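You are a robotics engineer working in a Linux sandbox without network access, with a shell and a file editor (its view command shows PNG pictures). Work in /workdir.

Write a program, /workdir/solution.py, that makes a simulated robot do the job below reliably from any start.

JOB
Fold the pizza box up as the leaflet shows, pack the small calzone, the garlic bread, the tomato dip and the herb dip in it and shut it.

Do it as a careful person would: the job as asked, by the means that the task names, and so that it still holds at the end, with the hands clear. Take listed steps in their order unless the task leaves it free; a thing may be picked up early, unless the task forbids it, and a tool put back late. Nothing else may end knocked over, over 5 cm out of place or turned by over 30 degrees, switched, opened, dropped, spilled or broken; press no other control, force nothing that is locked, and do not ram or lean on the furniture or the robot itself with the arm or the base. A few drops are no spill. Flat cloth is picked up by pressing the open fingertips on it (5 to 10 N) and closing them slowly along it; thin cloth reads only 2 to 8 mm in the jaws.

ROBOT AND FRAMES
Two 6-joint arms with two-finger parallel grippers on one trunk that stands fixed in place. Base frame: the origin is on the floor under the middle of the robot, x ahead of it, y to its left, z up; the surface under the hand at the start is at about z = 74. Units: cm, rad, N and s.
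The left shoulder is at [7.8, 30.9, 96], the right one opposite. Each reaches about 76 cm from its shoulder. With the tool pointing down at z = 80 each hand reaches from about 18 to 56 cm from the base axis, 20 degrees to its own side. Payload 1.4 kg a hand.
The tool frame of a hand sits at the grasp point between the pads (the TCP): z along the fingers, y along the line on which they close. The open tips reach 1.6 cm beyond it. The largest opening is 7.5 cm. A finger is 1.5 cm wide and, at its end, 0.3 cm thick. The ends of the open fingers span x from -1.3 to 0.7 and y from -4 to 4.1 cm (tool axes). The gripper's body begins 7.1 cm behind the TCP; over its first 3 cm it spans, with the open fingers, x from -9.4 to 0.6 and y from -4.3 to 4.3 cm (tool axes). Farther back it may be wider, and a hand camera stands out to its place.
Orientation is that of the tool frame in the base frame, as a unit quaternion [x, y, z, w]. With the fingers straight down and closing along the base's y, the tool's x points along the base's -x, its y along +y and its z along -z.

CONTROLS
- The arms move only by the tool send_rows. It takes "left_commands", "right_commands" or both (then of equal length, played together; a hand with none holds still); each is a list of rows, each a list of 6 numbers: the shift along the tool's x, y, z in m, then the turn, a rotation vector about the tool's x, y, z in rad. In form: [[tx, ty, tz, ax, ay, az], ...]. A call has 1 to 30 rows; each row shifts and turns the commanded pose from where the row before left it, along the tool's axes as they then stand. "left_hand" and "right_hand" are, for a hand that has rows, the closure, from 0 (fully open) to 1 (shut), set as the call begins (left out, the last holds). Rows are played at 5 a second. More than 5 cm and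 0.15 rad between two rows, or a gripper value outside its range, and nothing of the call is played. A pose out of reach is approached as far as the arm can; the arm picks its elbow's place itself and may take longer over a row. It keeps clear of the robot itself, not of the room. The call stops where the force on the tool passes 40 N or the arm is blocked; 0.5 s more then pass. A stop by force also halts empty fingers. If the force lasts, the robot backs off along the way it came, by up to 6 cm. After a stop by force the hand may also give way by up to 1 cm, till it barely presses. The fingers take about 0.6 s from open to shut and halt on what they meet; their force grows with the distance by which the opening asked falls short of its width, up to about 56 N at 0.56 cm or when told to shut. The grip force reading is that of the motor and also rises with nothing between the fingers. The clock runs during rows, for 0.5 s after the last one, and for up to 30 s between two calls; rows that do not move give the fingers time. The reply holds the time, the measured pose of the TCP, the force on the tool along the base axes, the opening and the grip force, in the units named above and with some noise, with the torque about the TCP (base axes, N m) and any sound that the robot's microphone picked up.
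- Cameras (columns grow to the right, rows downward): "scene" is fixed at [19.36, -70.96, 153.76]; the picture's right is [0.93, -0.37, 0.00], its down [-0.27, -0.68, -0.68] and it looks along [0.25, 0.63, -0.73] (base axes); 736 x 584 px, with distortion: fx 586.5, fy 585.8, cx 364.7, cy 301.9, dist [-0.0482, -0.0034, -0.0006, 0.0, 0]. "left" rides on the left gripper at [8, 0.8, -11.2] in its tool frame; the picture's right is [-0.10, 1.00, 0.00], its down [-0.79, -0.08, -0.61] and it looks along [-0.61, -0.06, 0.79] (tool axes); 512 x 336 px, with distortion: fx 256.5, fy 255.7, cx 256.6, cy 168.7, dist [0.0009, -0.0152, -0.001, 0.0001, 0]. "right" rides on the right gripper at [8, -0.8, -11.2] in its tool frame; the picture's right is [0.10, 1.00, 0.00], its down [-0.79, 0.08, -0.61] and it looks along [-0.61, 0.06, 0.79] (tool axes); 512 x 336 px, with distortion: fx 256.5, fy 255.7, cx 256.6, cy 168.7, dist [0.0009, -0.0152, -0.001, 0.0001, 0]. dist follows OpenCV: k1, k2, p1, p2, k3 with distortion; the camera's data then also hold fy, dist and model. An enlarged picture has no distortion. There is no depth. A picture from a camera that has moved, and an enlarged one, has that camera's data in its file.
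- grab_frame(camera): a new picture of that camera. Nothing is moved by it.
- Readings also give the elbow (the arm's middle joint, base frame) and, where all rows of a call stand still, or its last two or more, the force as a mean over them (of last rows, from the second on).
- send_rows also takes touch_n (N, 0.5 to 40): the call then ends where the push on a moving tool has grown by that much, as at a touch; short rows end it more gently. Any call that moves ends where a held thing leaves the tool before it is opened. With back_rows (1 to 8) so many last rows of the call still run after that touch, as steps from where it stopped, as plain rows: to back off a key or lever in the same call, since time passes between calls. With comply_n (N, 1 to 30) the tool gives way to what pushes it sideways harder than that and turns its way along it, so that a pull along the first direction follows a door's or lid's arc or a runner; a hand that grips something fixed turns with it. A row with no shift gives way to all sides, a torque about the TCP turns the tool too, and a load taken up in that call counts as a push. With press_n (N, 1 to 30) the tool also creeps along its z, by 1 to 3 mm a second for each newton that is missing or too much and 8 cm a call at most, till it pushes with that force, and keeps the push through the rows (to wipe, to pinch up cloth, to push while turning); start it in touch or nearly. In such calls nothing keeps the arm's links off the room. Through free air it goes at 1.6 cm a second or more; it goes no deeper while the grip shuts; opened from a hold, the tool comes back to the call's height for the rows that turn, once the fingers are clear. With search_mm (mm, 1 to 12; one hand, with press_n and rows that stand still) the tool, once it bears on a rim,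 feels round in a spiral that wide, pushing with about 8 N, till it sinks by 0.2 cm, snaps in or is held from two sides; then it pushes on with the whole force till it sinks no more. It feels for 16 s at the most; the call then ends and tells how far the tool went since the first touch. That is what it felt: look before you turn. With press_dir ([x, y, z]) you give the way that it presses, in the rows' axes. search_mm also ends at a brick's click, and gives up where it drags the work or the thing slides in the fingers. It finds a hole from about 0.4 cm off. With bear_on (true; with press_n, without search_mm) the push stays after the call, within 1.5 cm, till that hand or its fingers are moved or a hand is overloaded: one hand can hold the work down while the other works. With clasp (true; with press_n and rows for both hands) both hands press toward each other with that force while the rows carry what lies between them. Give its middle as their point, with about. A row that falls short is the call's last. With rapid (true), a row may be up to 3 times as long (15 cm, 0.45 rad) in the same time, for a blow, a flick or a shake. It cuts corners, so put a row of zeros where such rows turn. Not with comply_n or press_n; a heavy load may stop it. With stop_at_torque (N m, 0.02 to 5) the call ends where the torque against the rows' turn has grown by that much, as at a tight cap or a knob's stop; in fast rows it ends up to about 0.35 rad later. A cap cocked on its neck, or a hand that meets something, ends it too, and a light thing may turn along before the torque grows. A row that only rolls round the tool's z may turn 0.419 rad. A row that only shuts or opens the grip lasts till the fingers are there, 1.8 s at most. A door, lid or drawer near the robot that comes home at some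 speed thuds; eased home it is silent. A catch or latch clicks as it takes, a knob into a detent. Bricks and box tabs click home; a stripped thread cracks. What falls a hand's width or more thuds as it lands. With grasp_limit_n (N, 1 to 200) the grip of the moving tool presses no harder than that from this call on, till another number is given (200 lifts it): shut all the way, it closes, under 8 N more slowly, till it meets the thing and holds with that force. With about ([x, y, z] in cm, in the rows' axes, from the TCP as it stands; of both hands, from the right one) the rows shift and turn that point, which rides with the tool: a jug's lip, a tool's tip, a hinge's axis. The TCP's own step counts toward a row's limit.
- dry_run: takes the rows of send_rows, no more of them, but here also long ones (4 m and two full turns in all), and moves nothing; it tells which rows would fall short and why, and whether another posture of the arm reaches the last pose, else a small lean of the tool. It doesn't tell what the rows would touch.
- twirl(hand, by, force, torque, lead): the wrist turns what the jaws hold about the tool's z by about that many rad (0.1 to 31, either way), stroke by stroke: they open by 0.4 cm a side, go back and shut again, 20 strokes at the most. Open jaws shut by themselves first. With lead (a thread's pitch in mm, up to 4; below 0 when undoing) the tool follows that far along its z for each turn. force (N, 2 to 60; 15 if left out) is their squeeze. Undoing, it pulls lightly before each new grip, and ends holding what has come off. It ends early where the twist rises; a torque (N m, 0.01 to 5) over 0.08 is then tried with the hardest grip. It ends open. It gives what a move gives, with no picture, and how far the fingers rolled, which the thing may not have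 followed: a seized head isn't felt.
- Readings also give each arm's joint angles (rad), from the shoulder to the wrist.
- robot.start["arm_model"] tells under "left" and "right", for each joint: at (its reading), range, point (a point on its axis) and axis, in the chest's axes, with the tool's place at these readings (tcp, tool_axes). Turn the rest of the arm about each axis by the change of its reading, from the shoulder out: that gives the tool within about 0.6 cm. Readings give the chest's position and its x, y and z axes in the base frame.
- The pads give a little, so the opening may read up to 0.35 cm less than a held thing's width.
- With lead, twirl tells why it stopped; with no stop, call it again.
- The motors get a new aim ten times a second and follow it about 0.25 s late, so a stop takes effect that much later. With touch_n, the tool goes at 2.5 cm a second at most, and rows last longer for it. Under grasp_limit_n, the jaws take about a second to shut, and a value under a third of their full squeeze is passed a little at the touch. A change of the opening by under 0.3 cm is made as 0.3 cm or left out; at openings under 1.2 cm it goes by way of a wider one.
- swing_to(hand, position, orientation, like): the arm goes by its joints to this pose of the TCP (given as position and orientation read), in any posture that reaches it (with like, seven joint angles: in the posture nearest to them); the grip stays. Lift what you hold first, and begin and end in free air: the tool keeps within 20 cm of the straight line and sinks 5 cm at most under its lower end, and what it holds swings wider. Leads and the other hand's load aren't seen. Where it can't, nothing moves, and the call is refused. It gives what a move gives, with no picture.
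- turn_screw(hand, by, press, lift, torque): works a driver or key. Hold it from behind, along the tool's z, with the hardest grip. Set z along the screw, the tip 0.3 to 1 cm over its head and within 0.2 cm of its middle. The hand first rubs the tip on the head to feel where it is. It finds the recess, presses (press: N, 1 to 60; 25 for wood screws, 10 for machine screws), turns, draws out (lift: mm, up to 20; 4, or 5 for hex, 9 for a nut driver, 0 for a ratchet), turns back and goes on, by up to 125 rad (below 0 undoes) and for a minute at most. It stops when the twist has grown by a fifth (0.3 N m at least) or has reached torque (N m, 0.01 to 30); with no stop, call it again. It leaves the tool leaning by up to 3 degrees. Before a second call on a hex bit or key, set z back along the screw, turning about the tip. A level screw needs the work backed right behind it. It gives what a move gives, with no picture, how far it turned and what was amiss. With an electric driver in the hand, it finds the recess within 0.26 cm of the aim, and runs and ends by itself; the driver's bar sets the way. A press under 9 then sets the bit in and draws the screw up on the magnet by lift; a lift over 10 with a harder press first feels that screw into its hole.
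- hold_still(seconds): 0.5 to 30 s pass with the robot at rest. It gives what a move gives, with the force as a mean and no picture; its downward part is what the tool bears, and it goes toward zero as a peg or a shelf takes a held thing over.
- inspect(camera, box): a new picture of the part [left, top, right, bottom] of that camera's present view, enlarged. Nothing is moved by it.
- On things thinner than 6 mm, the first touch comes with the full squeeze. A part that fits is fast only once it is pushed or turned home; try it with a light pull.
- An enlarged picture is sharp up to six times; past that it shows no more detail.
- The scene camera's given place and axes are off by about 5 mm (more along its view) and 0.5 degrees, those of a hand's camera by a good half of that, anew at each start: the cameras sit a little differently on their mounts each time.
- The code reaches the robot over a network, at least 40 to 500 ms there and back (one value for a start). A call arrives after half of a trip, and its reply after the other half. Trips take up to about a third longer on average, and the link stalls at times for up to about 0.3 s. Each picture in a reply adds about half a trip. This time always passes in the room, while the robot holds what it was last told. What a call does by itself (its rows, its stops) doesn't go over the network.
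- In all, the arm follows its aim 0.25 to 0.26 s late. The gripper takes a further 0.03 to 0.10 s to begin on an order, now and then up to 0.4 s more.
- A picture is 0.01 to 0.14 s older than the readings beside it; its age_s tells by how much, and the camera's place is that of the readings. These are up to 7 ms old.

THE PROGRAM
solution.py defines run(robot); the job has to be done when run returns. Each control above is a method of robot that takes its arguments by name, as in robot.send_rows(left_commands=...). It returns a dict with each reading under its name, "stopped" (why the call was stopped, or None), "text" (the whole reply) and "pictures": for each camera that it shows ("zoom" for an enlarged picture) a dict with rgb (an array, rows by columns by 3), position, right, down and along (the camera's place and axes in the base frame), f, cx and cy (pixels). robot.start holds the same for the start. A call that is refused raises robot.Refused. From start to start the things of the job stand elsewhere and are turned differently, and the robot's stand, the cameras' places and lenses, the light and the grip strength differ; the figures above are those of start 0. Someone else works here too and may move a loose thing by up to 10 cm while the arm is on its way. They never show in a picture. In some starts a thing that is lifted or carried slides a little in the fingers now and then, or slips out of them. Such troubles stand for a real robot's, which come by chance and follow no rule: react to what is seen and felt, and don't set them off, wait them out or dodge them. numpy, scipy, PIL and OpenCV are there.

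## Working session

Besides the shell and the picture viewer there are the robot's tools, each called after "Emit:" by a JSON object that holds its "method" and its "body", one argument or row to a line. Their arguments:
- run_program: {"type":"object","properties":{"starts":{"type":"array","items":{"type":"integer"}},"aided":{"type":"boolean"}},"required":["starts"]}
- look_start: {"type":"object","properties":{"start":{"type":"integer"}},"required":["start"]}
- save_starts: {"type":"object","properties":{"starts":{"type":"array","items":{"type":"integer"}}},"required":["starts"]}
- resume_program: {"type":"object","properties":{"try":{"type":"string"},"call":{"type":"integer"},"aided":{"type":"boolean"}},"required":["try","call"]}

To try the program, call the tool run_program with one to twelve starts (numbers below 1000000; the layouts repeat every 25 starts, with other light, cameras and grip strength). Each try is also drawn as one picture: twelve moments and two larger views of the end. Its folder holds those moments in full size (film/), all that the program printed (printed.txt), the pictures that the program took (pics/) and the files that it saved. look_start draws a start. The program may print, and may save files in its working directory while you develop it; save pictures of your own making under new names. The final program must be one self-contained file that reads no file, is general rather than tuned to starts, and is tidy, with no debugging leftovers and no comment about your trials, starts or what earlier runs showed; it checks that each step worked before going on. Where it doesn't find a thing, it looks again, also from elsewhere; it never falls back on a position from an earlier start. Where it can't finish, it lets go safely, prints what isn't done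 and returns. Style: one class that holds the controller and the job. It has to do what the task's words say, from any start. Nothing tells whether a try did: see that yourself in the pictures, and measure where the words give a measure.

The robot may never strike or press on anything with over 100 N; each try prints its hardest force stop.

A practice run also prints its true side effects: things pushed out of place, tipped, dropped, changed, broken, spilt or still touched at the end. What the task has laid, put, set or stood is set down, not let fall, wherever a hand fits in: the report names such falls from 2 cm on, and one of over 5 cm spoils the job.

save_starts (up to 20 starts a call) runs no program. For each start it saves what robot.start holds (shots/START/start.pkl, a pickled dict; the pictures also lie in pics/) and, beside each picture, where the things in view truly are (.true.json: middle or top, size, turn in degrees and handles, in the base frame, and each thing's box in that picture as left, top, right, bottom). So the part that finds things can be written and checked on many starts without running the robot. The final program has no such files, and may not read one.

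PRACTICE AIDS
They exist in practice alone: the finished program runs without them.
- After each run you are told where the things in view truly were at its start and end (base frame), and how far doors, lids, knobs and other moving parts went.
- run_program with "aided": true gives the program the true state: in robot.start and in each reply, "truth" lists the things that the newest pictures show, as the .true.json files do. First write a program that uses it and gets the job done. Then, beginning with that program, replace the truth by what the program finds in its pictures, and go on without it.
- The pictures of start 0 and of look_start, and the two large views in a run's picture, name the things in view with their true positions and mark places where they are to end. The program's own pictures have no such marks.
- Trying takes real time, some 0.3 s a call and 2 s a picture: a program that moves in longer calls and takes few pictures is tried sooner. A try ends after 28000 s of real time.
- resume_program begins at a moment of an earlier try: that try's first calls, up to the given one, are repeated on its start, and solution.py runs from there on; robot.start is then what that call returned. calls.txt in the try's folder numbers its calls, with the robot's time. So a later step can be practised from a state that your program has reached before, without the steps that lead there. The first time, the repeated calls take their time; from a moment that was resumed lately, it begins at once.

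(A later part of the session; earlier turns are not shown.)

```bash
cd /workdir && wc -l src/*.py && cat src/f_steps.py
```

```text
   415 src/a_geom.py
   312 src/b_vision.py
   375 src/c_motion.py
   255 src/d_looking.py
   332 src/e_ways.py
   834 src/f_steps.py
     4 src/z_run.py
  2527 total

    # ------------------------------------------------------------ holding and sliding the box

    def press(self, way, newtons):
        self.travel(way.hand, way.poses[0], way.width)
        self.follow(way.hand, way.poses[1], pace=.7)
        for force in (3, newtons):
            self.push(way.hand, -force * UP)

    def lift_off(self, hand):
        self.push(hand, 0)
        self.follow(hand, shift(0, 0, 3) @ self.goal(hand))

    def hold_down(self, *plans):
        """The rear hand presses on the base where it leaves the front hand room for all its plans."""
        for left in range(3, -1, -1):
            if self.arms[self.rear_hand].force.any():
                return
            if not left:
                raise RuntimeError('the box does not stay in its place')
            box, holds = self.box, self.press_options(itertools.product((-3, 0, 3), (0, 4)))
            works = [self.rate(self.front_hand, options, self.solids(FRONT), box) for options in plans]
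            way = self.hold_way(self.rear_hand, holds, 22,
                                lambda body: sum(self.best_beside(ways, body)[0] for ways in works))
            self.rest(self.front_hand)
            self.press(way, 22)
            self.look(self.front_hand)
            if np.linalg.norm(difference(box, self.box)) > 2.5:
                self.lift_off(self.rear_hand)

    def take(self, hand, squeeze=200):
        """Shuts the hand on a panel."""
        if self.pinch(hand, squeeze) < .1:
            raise RuntimeError('the fingers have missed the card')

    def hold_front(self, height=1.5):
        """The front hand takes the box by its rolled wall."""
        if self.holder is None:
            way = self.handle_way(height, .7)
            self.travel(way.hand, way.poses[0], way.width)
            self.settle(way.hand, .3)
            self.follow(way.hand, way.poses[1])
            self.settle(way.hand)
            self.take(way.hand)
            self.holder, self.held_at = way.hand, way.poses[1]

    def let_go(self, rise, width=OPEN):
        hand, self.holder = self.holder, None
        self.release(hand, width)
        self.back_off(hand, rise)

    def room_at(self, place, aloft):
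        """How much room the box has at a place, among the things and on the table."""
        box = on_table(*place)
        poses = panel_poses(box, self.folds)
        rim = np.vstack([apply(poses[name], strewn(panel.corners, 1.5)[0]) for name, panel in PANELS.items()])
        rooms = [block_distance(solid, rim).min() - 1.5 for solid in [*self.things.values(), *ROBOT_BODY]]
        return min(*rooms, rim[:, 0].min() - (20 if aloft else 14),
                   self.corners(['base'], box)[:, 0].min() + 1.5 - self.table_edge)

    def best_place(self, liked, plans, aloft):
        """A place near the liked one (x, y, yaw) to which the box can slide and where the plans work."""
        arm, here = self.arms[self.holder], self.state()[:3]
        box, goal, grasp = self.box, arm.goal, np.linalg.inv(self.box) @ self.pose(self.holder)
        if self.front_hand == 'left':
            liked = liked[0], -liked[1], np.sign(here[2]) * 180 - liked[2]
        steps, squeezed = vec(1.5, 2.5, 4), min(-1, self.room_at(here, False) - .5)

        @functools.cache
        def work(offset):
            try:
                self.box = on_table(*liked + steps * offset)
                held = self.best(self.holder, [option([grasp])], PANELS, alone=True)
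                arm.goal = held.q[0]
                return held.cost + sum(plan().cost for plan in plans)
            except RuntimeError:
                return np.inf
            finally:
                self.box, arm.goal = box, goal

        @functools.cache
        def cost(offset):
            place = liked + steps * offset
            lack = max(0, -self.room_at(place, aloft))
            if lack > 1 or any(self.room_at(on_way, False) < squeezed for on_way in np.linspace(here, place, 6)[1:-1]):
                return np.inf
            return work(offset) + 6 * lack + np.square(offset).sum() / 15

        def around(offset, most=1):
            return [tuple(np.add(offset, step)) for step in itertools.product((-1, 0, 1), repeat=3)
                    if 0 < np.abs(step).sum() <= most]

        def risk(offset):
            return 1.5 * np.isinf(list(map(work, around(offset)))).sum()

        offsets = sorted(itertools.product(range(-4, 9), range(-8, 7), range(-8, 7)),
                         key=lambda offset: np.linalg.norm(offset) + 3 * np.mod(offset, 2).sum())
        best = better = next((offset for offset in offsets if cost(offset) < np.inf), None)
        if best is None:
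            raise RuntimeError('there is no place for the box where the hands can work on it')
        while better:
            best, least = better, cost(better) + risk(better) - .1
            better = next((offset for offset in sorted(around(best, 3 if risk(best) else 1), key=cost)
                           if cost(offset) < least and cost(offset) + risk(offset) < least), None)
        self.P('place', liked + steps * best, 'cost %.1f+%.1f' % (cost(best), risk(best)), work.cache_info().currsize)
        return on_table(*liked + steps * best)

    def bring(self, liked, *plans, aloft=False):
        """The holding hand slides the box to where the plans work; returns the way of the first."""
        hand, target = self.holder, self.best_place(liked, plans, aloft)
        for _ in range(2):
            if np.linalg.norm(difference(self.box, target) * np.repeat([1, 30], 3)) > 1.5:
                self.rest(OTHER[hand])
                self.held_at = target @ np.linalg.inv(self.box) @ self.goal(hand)
                self.follow(hand, self.held_at, 0, pace=1)
                self.settle(hand, .3)
                self.box = target
                self.look(OTHER[hand])
        return plans[0]()

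    def take_aloft(self, way):
        """The holding hand tips the box, and the other closes on a panel."""
        box, moves = self.box, way.moves
        if way.lift:
            self.rest(way.hand)
            self.together({self.holder: moves @ self.held_at})
            self.settle(self.holder, .3)
        try:
            self.box = moves[-1] @ box
            self.travel(way.hand, way.poses[0], OPEN)
        finally:
            self.box = box
        self.settle(way.hand, .5)
        self.follow(way.hand, way.poses[1])
        self.settle(way.hand, .3)
        self.note('around', way.hand, pic=True)
        self.take(way.hand)

    def until(self, least):
        """Counts the attempts while a crease is folded less than it should be."""
        for attempt in range(5):
            short = [name for name, angle in least.items() if self.folds[name] < angle - attempt]
            if not short:
                return
            if attempt < 4:
                yield attempt
        raise RuntimeError('the %s does not stay folded' % short[0])

    # ------------------------------------------------------------ folding the tray

    def raise_front(self):
        """Takes the front end of the blank up, and ends with the front hand shut on it."""
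        hand = self.front_hand
        self.hold_down(self.raise_options())
        for _ in range(4):
            way, inward = self.best(hand, self.raise_options(), FRONT), self.box[:3, 1]
            over, planted, at_edge = way.poses[:3]
            if self.folds['front'] < 5:
                self.travel(hand, over, way.width)
                self.follow(hand, shift(0, 0, .9) @ planted)
                self.settle(hand)
                for loosening in (True, False):
                    self.follow(hand, planted, -3 * UP, pace=.3)
                    self.follow(hand, at_edge, 5 * inward - 3 * UP, pace=.15)
                    self.note('edge', hand)
                    if loosening:
                        self.follow(hand, [shift(0, 0, z) @ at_edge for z in (1.6, .6)], 5 * inward, pace=.5)
                        self.follow(hand, shift(0, 0, .6) @ planted, 0, pace=.3)
            else:
                self.travel(hand, shift(-1.5 * inward) @ over, way.width)
                self.follow(hand, shift(.5 * UP - 1.5 * inward) @ planted)
                self.settle(hand)
                self.follow(hand, shift(.5 * UP + .5 * inward) @ at_edge, 5 * inward, pace=.5)
            self.follow(hand, way.poses[3:6], 5 * inward, pace=.8)
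            self.follow(hand, way.poses[6:-1], 2 * inward)
            self.note('upright', hand, pic=True)
            if self.pinch(hand) > .1:
                self.follow(hand, way.poses[-1], 0)
                self.folds['front'], self.holder, self.held_at = way.angle, hand, way.poses[-1]
                return
            self.look(hand, 'front')
        raise RuntimeError('the front wall does not come up')

    def take_blank(self):
        """The front hand takes the blank by its raised front end, to slide it about."""
        self.raise_front()
        self.lift_off(self.rear_hand)
        self.look(self.rear_hand, 'front')

    def lean_outward(self):
        """Takes a new hold on the front wall, from which the blank can be tipped away from the robot."""
        self.rest(self.rear_hand)
        way = self.handle_way(3, 0, 80, 20)
        self.release(way.hand, 1.3)
        self.follow(way.hand, way.poses[1])
        self.settle(way.hand, .3)
        self.take(way.hand)
        self.held_at = way.poses[1]
        self.look(self.rear_hand)

    def start_sides(self):
        """Flat sides cannot be picked up, so the blank is tipped by its front wall to crease them."""
        for side in (self.far, self.near):
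            name = side + ' side'
            for _ in self.until({name: 32}):
                if self.holder is None:
                    self.take_blank()
                if side == self.near:
                    self.lean_outward()
                way = self.bring((39, -9, 10), lambda: self.side_way(name), aloft=side == self.near)
                self.take_aloft(way)
                moves = way.moves
                askew = difference(moves[-1] @ way.poses[2], way.poses[1])
                along = [nudge(move @ way.poses[2], askew * share ** 4)
                         for move, share in zip(moves, np.linspace(0, 1, len(moves)))]
                self.together({self.holder: moves[::-1] @ self.held_at, way.hand: along[::-1]})
                self.follow(way.hand, way.poses[3])
                self.wait(2)
                self.follow(way.hand, way.poses[2])
                self.release(way.hand)
                self.follow(way.hand, way.poses[4])
                self.push(self.holder, -10 * UP)
                self.push(self.holder, 0)
                self.folds.update({name: 43, side + ' front ear': -10})
                self.look(way.hand, name)

    def lay_front_down(self, plan, liked):
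        """Leaves the blank with its front end flat, at a place where the plan works."""
        hand = self.front_hand
        if self.holder is None and not feasible(plan):
            self.take_blank()
        if self.holder == hand:
            self.bring(liked, plan, self.flatten_way)
            self.rest(self.rear_hand)
            self.let_go(9)
            self.folds['front'] = 45
            self.look(hand, 'front')
        for _ in range(3):
            if self.folds['front'] < 22:
                return
            way = self.flatten_way()
            self.rest(self.rear_hand)
            self.travel(hand, way.poses[0], 0)
            self.follow(hand, way.poses[1:], pace=1.2)
            self.push(hand, -8 * UP)
            self.lift_off(hand)
            self.folds['front'] = 14
            self.look(hand, 'front')
        raise RuntimeError('the front wall does not lie down')

    def raise_side(self, side):
        """Bends a side over till it stays upright, and holds it while its front ear is folded in."""
        name, ear, hand = side + ' side', side + ' front ear', self.rear_hand
        for _ in self.until({name: 74, ear: 60}):
            self.lay_front_down(lambda: self.overbend_way(name), (39, -9, 10))
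            self.rest(self.front_hand)
            way = self.overbend_way(name)
            self.travel(hand, way.poses[0], OPEN)
            self.follow(hand, way.poses[1])
            self.settle(hand, .3)
            self.take(hand)
            if self.folds[name] < 78:
                self.follow(hand, way.poses[2:5 if self.folds[ear] < 30 else 4], -3 * UP)
                self.wait(15)
                self.note('over', hand, pic=True)
                self.follow(hand, way.poses[5], 0)
                self.folds[side + ' back ear'] -= 5
            self.follow(hand, way.poses[6], -5 * UP)
            self.folds[name], self.holder = 85, hand
            self.held_at = shift((self.pose(hand) - way.poses[6])[2, 3] * UP) @ way.poses[6]
            self.follow(hand, self.held_at, -3 * UP)
            self.look(self.front_hand, name)
            if self.folds[ear] < 60:
                ahead = {self.near: lambda: self.overbend_way(self.far + ' side'),
                         self.far: lambda: self.sweep_way(self.near + ' back ear', 115, alone=True)}
                self.bring((39, -3, 21), lambda: self.ear_way(ear), ahead[side])
                self.fold_front_ear(ear)
            self.let_go(5, 4)
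            self.rest(hand)
            self.look(self.front_hand, name, ear)

    def fold_front_ear(self, name):
        hand = self.front_hand
        self.push(self.holder, -10 * UP)
        self.look(hand)
        way = self.ear_way(name)
        self.travel(hand, way.poses[0], OPEN)
        self.follow(hand, shift(1.5 * UP) @ way.poses[1])
        self.settle(hand, .3)
        self.follow(hand, way.poses[1], -2 * UP, pace=.5)
        self.push(hand, -8 * UP)
        self.follow(hand, way.poses[2], width=3.5, pace=3)
        self.follow(hand, way.poses[3:-2], 0, OPEN, pace=1.2)
        self.settle(hand, .4)
        self.wait(2)
        self.note('ear', hand, pic=True)
        self.note('by', self.holder)
        self.follow(hand, way.poses[-2:])
        self.folds[name] = 78

    def sweep(self, name, way, seconds):
        hand = way.hand
        self.travel(hand, shift(5 * UP) @ way.poses[0], 0)
        self.follow(hand, way.poses[:-1])
        self.follow(hand, way.poses[-1], pace=.7)
        self.settle(hand, .2)
        self.wait(seconds)
        self.note('swept', hand, pic=True)
        self.follow(hand, [*way.poses[-2:0:-1], shift(5 * UP) @ way.poses[1]])

    def raise_sides(self):
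        for side in (self.near, self.far):
            self.raise_side(side)

    def fold_back_ears(self):
        for _ in self.until(dict.fromkeys(BACK_EARS, 40)):
            self.lay_front_down(self.back_ears_way, (41, -3, 21))
            self.rest(self.rear_hand)
            self.press(self.back_ears_way(), 15)
< truncated lines 329-530 >
...        self.follow(hand, way.poses[4:7])
            self.release(hand)
            self.follow(hand, way.poses[7])
            self.folds.update(back=10, lid=20, flap=58)
            self.look(hand, *LID[:3])
        self.hold_front()
        self.bring_for_shutting()
        self.let_go(6, 3)
        self.rest(hand)
        self.look(self.front_hand, 'back', 'lid')

    # ------------------------------------------------------------ packing

    def holds(self, hand):
        return self.reading[hand + '_finger_force'] > 1.2

    def close_on(self, item, hand, grasp):
        """Lowers the hand around an item, for domed food till it touches down, and shuts it gently."""
        size = item.size[1]
        self.follow(hand, shift(0, 0, .9) @ grasp, pace=1)
        self.settle(hand, .25)
        self.follow(hand, grasp, width=size + .9, pace=.4)
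        if item.round:
            self.settle(hand, .2)
        else:
            self.push(hand, -4 * UP)
            self.slacken(hand)
        self.grip(hand, size - .85, rows=8, grasp_limit_n=item.squeeze + 1)
        width = self.grip(hand, size - 2, rows=8, grasp_limit_n=item.squeeze)
        self.note('picked %.1f N' % self.reading[hand + '_finger_force'], hand)
        return self.holds(hand) and abs(width - size) < 1.25

    def pick(self, name, hand, target):
        """Takes an item lightly, so that it can be set down at the target; returns the way there."""
        item = ITEMS[name]
        for again in range(4):
            before = self.places[name]
            self.locate(name, hand)
            steady = again and apart(before, self.places[name]) < .6
            way = self.moving_way(name, hand, target)
            self.travel(hand, way.poses[0], OPEN)
            self.settle(hand, .25)
            seen = self.spot(name, self.view(hand))
            if (2 if seen is None else apart(seen, self.places[name])) > (2.5 if steady else 1.3):
                continue
            if self.close_on(item, hand, way.poses[1]):
                return way
            self.release(hand)
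            self.follow(hand, way.poses[0])
        raise RuntimeError('the %s cannot be taken' % name)

    def move_item(self, name, hand, target):
        """Picks an item up and sets it down at a pose, unless it slips out on the way."""
        self.rest(OTHER[hand])
        way = self.pick(name, hand, target)
        above, down = way.setting.poses
        route = np.concatenate([way.poses[1:], way.carrying.poses, [shift(0, 0, 1.2) @ down]])
        try:
            for poses in (route[1], route[2:-1], route[-1]):
                self.follow(hand, poses, pace=2.5)
                self.settle(hand, .3)
                if not self.holds(hand):
                    self.grip(hand, OPEN)
                    return self.lift_off(hand)
            self.follow(hand, shift(0, 0, -.1) @ down, pace=.4)
        except RuntimeError:
            reached = np.linalg.norm((route - self.pose(hand))[:, :3, 3], axis=1).argmin()
            self.holder, self.held_at = hand, route[reached::-1]
            raise
        self.note('set', hand)
        self.release(hand, way.setting.width)
        self.follow(hand, above)
        self.set_place(name, target)

    def make_room(self):
        """Sets dips that stand where the box will be worked on aside."""
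        for name in sorted((name for name in ITEMS if 'dip' in name), key=lambda name: -abs(self.places[name][1, 3])):
            for _ in range(3):
                x, y, _ = here = self.places[name][:3, 3]
                if x > 62 or abs(y) > 45:
                    break
                hand = self.side_of(name)
                spots = GRID[cv2.erode(np.uint8(self.bare_table), np.ones((19, 19))) > 0]
                spots = spots[(spots[:, 1] * np.sign(y) > 50) & (spots[:, 0] > self.table_edge + 5)
                              & (np.linalg.norm((spots - self.arms[hand].point[0])[:, :2], axis=1) < 52)]
                for solid in self.solids([name])[1:]:
                    spots = spots[block_distance(solid, spots) > 7]
                if not len(spots):
                    break
                self.move_item(name, hand, shift(spots[np.linalg.norm(spots - here, axis=1).argmin()]))
                self.locate(name, hand)
        for hand in HANDS:
            self.rest(hand)

    def grasp_cost(self, name, *gone):
        """How hard an item is to take, once some others have gone."""
        ways = self.rate(self.side_of(name), self.grasp_options(ITEMS[name]),
                         self.solids([name, *gone]), self.places[name])
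        return ways[0].cost if ways else 99

    def on_board(self):
        return [name for name in ITEMS if self.places[name][2, 3] > TABLE + BOARD.size[2] / 2]

    def draw_board(self, hand, heading, distance):
        """Slides the board along the table, with the fingertips pressed on it."""
        self.rest(OTHER[hand])
        self.press(self.drawing_way(hand, heading), 17)
        start = self.tip(hand)
        for share in (1, .8):
            missing = distance - (self.tip(hand) - start) @ heading
            self.follow(hand, shift(share * missing * heading) @ self.goal(hand), pace=.3)
            self.note('drawn', hand)
        self.release(hand, 0)
        self.lift_off(hand)

    def bring_in_reach(self, name, hand):
        """Food at the end of the reach is drawn nearer with its board, by less than 4 cm in all."""
        for _ in range(3):
            self.find_board(name, [self.locate(food, hand) for food in self.on_board()])
            if self.board_drawn > 2.3 or self.grasp_cost(name, *ITEMS) < 4.2:
                return
            before = self.places[name]
            toward = unit((self.arms[hand].point[0] - before[:3, 3]) * (1, 1, 0))
            self.draw_board(hand, toward, 3.8 - self.board_drawn)
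            self.locate(name, hand)
            self.board_drawn += apart(before, self.places[name])

    def pack(self, name):
        hand, item = self.side_of(name), ITEMS[name]
        if name in self.on_board() and self.grasp_cost(name, *ITEMS) > 4.2:
            self.bring_in_reach(name, hand)
        if name == 'calzone' and self.grasp_cost(name) > self.grasp_cost(name, 'garlic bread') + 3:
            self.pack('garlic bread')
        for left in range(4, -1, -1):
            facing = self.box @ turn(UP, 180 * (self.front_hand == 'left'))
            target = facing @ shift(*item.place, CARD) @ turn(UP, 90)
            miss = np.linalg.inv(target) @ self.places[name]
            askew = 0 if item.round else 4 * abs(miss[1, 0])
            if max(np.linalg.norm(miss[:2, 3]), askew) < 1.5 + self.variety:
                return
            if left:
                self.move_item(name, hand, target)
                self.look(hand)
                self.locate(name, hand)
        raise RuntimeError('the %s does not get to its place' % name)

    # ------------------------------------------------------------ shutting

    def bring_for_shutting(self):
        self.bring((40, -12, 9), self.swing_way, self.brace_way, self.cradle_way, aloft=True)

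    def astride(self, way, stance, force=None):
        """Aims that take the rear hand to one of its stances astride the lid's crease."""
        k = list(ASTRIDE).index(stance) - len(ASTRIDE)
        return self.course(way.hand, way.poses[k], way.forces[k] if force is None else force, STRADDLE, 1)

    def straddle(self, way):
        """The rear hand opens, keeps one finger on the lid and takes the other down the back wall."""
        for _ in range(3):
            for stance in ('wide', 'over'):
                self.send({way.hand: self.astride(way, stance)})
                self.note(stance, way.hand)
            if (self.pose(way.hand) - self.goal(way.hand))[2, 3] < 1.6:
                break
        else:
            raise RuntimeError('a finger catches on the lid')
        for stance in ('eased', 'holding'):
            self.send({way.hand: self.astride(way, stance)})
        self.note('holding', way.hand)

    def swing_lid_over(self):
        """The rear hand swings the lid over while the front hand keeps the box from sliding."""
        front, rear = self.front_hand, self.rear_hand
        self.hold_front(2.6)
        if not feasible(self.swing_way, self.brace_way, self.cradle_way):
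            self.bring_for_shutting()
        self.push(front, -12 * UP)
        self.look(rear, *LID[:3])
        way, brace, backward = self.swing_way(), self.brace_way(), self.box[:3, 1]
        self.P('brace', brace.cost, brace.q[3])
        self.travel(rear, way.poses[0], 0)
        self.push(front, 2.5 * backward - 12 * UP)
        self.follow(rear, way.poses[1:-len(ASTRIDE)], way.forces[1:-len(ASTRIDE)], pace=1.2)
        self.wait(5)
        self.note('swung', rear)
        self.note('swung', front, pic=True)
        if apart(self.pose(rear), self.goal(rear)) > 2.5 or (self.goal(front) - self.pose(front))[:3, 3] @ backward > 1.3:
            raise RuntimeError('the back wall does not come up')
        self.release(front, 1.5)
        self.holder = None
        self.follow(front, brace.poses[:-2], 2.5 * backward, brace.width)
        self.straddle(way)
        self.note('over', front, pic=True)
        self.follow(front, brace.poses[-2:], 0)
        return way

    def tuck_flap(self, swing):
        """The front hand bends the flap in and leads it behind the front wall; the rear hand bears the push."""
        front, rear = self.front_hand, self.rear_hand
        way, backward = self.cradle_way(), self.box[:3, 1]
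        higher = shift((self.box @ self.hinge('flap') - way.creases[0])[:3, 3])
        self.travel(front, higher @ way.poses[0], way.widths[0])
        self.follow(front, [higher @ way.poses[1], way.poses[1]], pace=.8)
        self.settle(front, .3)
        self.send({rear: self.astride(swing, 'eased', -1.5 * backward)})
        self.note('cradle', front)
        for pose, width, crease, (lid, _, newtons) in zip(way.poses[2:], way.widths, way.creases, CRADLE):
            force = crease[:3, :3] @ (0, newtons, 1.3)
            self.send({front: self.course(front, pose, force, width, .6),
                       rear: self.astride(swing, 'eased', -(force @ backward) * backward)})
            self.note('cradle', front, pic=lid > 80)
        self.send({front: self.course(front, way.poses[-1], 2 * backward - 2 * UP), rear: self.astride(swing, 'home')})
        self.note('home', rear)
        self.release(front, 6)
        self.back_off(front, 5)
        self.folds.update(back=88, lid=84, flap=88)

    def is_shut(self):
        return self.lid_angle() > 177

    def flap_is_in(self):
        return self.lid_angle() > 180.5 or self.lid_angle() > 167 and self.folds['flap'] > 82

    def lower_lid(self):
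        """Ends with the flap behind the front wall and the rear hand holding the lid down."""
        front, rear = self.front_hand, self.rear_hand
        if self.lid_angle() < 137:
            way = self.swing_lid_over()
        else:
            way = self.swing_way()
            self.rest(front)
            self.travel(rear, way.poses[0], way.width)
            self.send({rear: self.astride(way, 'over', 0)})
        for _ in range(3):
            self.send({rear: self.astride(way, 'holding')})
            self.folds.update(back=89, lid=62, flap=60)
            self.look(front, 'lid', 'flap')
            if not self.flap_is_in():
                self.tuck_flap(way)
                self.look(front, 'lid', 'flap')
            if self.flap_is_in():
                return
        raise RuntimeError('the flap does not go in')

    def shut(self):
        front, rear = self.front_hand, self.rear_hand
        for name in ITEMS:
            self.things.pop(name, None)
        self.rest(rear)
        self.look(front)
        if not self.is_shut():
            self.lower_lid()
        self.press(self.best(front, self.press_options([(0, -7)], 5.2, 0, most=21), PANELS), 18)
        self.push(rear, 0)
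        self.back_off(rear, 6)
        self.wait(5)
        if self.tip(front)[2] > TABLE + 5.4:
            raise RuntimeError('the lid does not go all the way down')
        self.lift_off(front)
        self.rest(rear)
        self.folds.update(back=88, lid=93, flap=86)
        self.look(front, 'lid')
        self.rest(front)
        if not self.is_shut():
            raise RuntimeError('the lid does not stay shut')

    # ------------------------------------------------------------ the whole job

    def stand_clear(self):
        """Puts down and lets go of what the hands hold, and takes them out of the way."""
        for hand in sorted(HANDS, key=lambda hand: hand == self.holder):
            moves = [functools.partial(self.release, hand, min(OPEN, self.reading[hand + '_grip_width'] + 2.5)),
                     functools.partial(self.back_off, hand, 6), functools.partial(self.rest, hand)]
            if hand == self.holder:
                moves.insert(0, functools.partial(self.follow, hand, self.held_at, 0))
            for move in moves:
                with contextlib.suppress(RuntimeError, self.robot.Refused):
                    move()
        self.holder = None

    def steps(self):
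        """What is to be done, how, and which creases that may leave at any angle."""
        return [('find the box', self.calibrate, None),
                ('find the food', self.find_things, None),
                ('make room', self.make_room, None),
                ('crease the sides', self.start_sides, ('front', *SIDES)),
                ('raise the sides and fold the front ears in', self.raise_sides, ('front', *SIDES, *FRONT[3:])),
                ('fold the back ears in', self.fold_back_ears, ('front', *BACK_EARS)),
                ('roll the front wall', self.roll_front, FRONT[:3]),
                ('square the back ears', self.set_back_ears, BACK_EARS),
                ('raise the lid and fold its wings in', self.fold_wings, LID),
                ('fold the flap in', self.fold_flap, LID[:3]),
                *[('pack the ' + name, functools.partial(self.pack, name), ()) for name in ITEMS],
                ('shut the box', self.shut, LID[:3])]

    def attempt(self, what, step, creases):
        """Tries a step up to three times, each time from what the cameras then show."""
        for again in range(3):
            self.variety = 1.5 * again
            try:
                if again and creases is not None:
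                    self.look(HANDS[again % 2], *creases)
                step()
                return True
            except (RuntimeError, self.robot.Refused) as trouble:
                print('Could not %s: %s.' % (what, trouble))
                self.stand_clear()
        return False

    def run(self):
        steps = self.steps()
        while steps and self.attempt(*steps[0]):
            steps.pop(0)
        print('Not done: %s.' % ', '.join(step[0] for step in steps) if steps else 'The box is packed and shut.')
```

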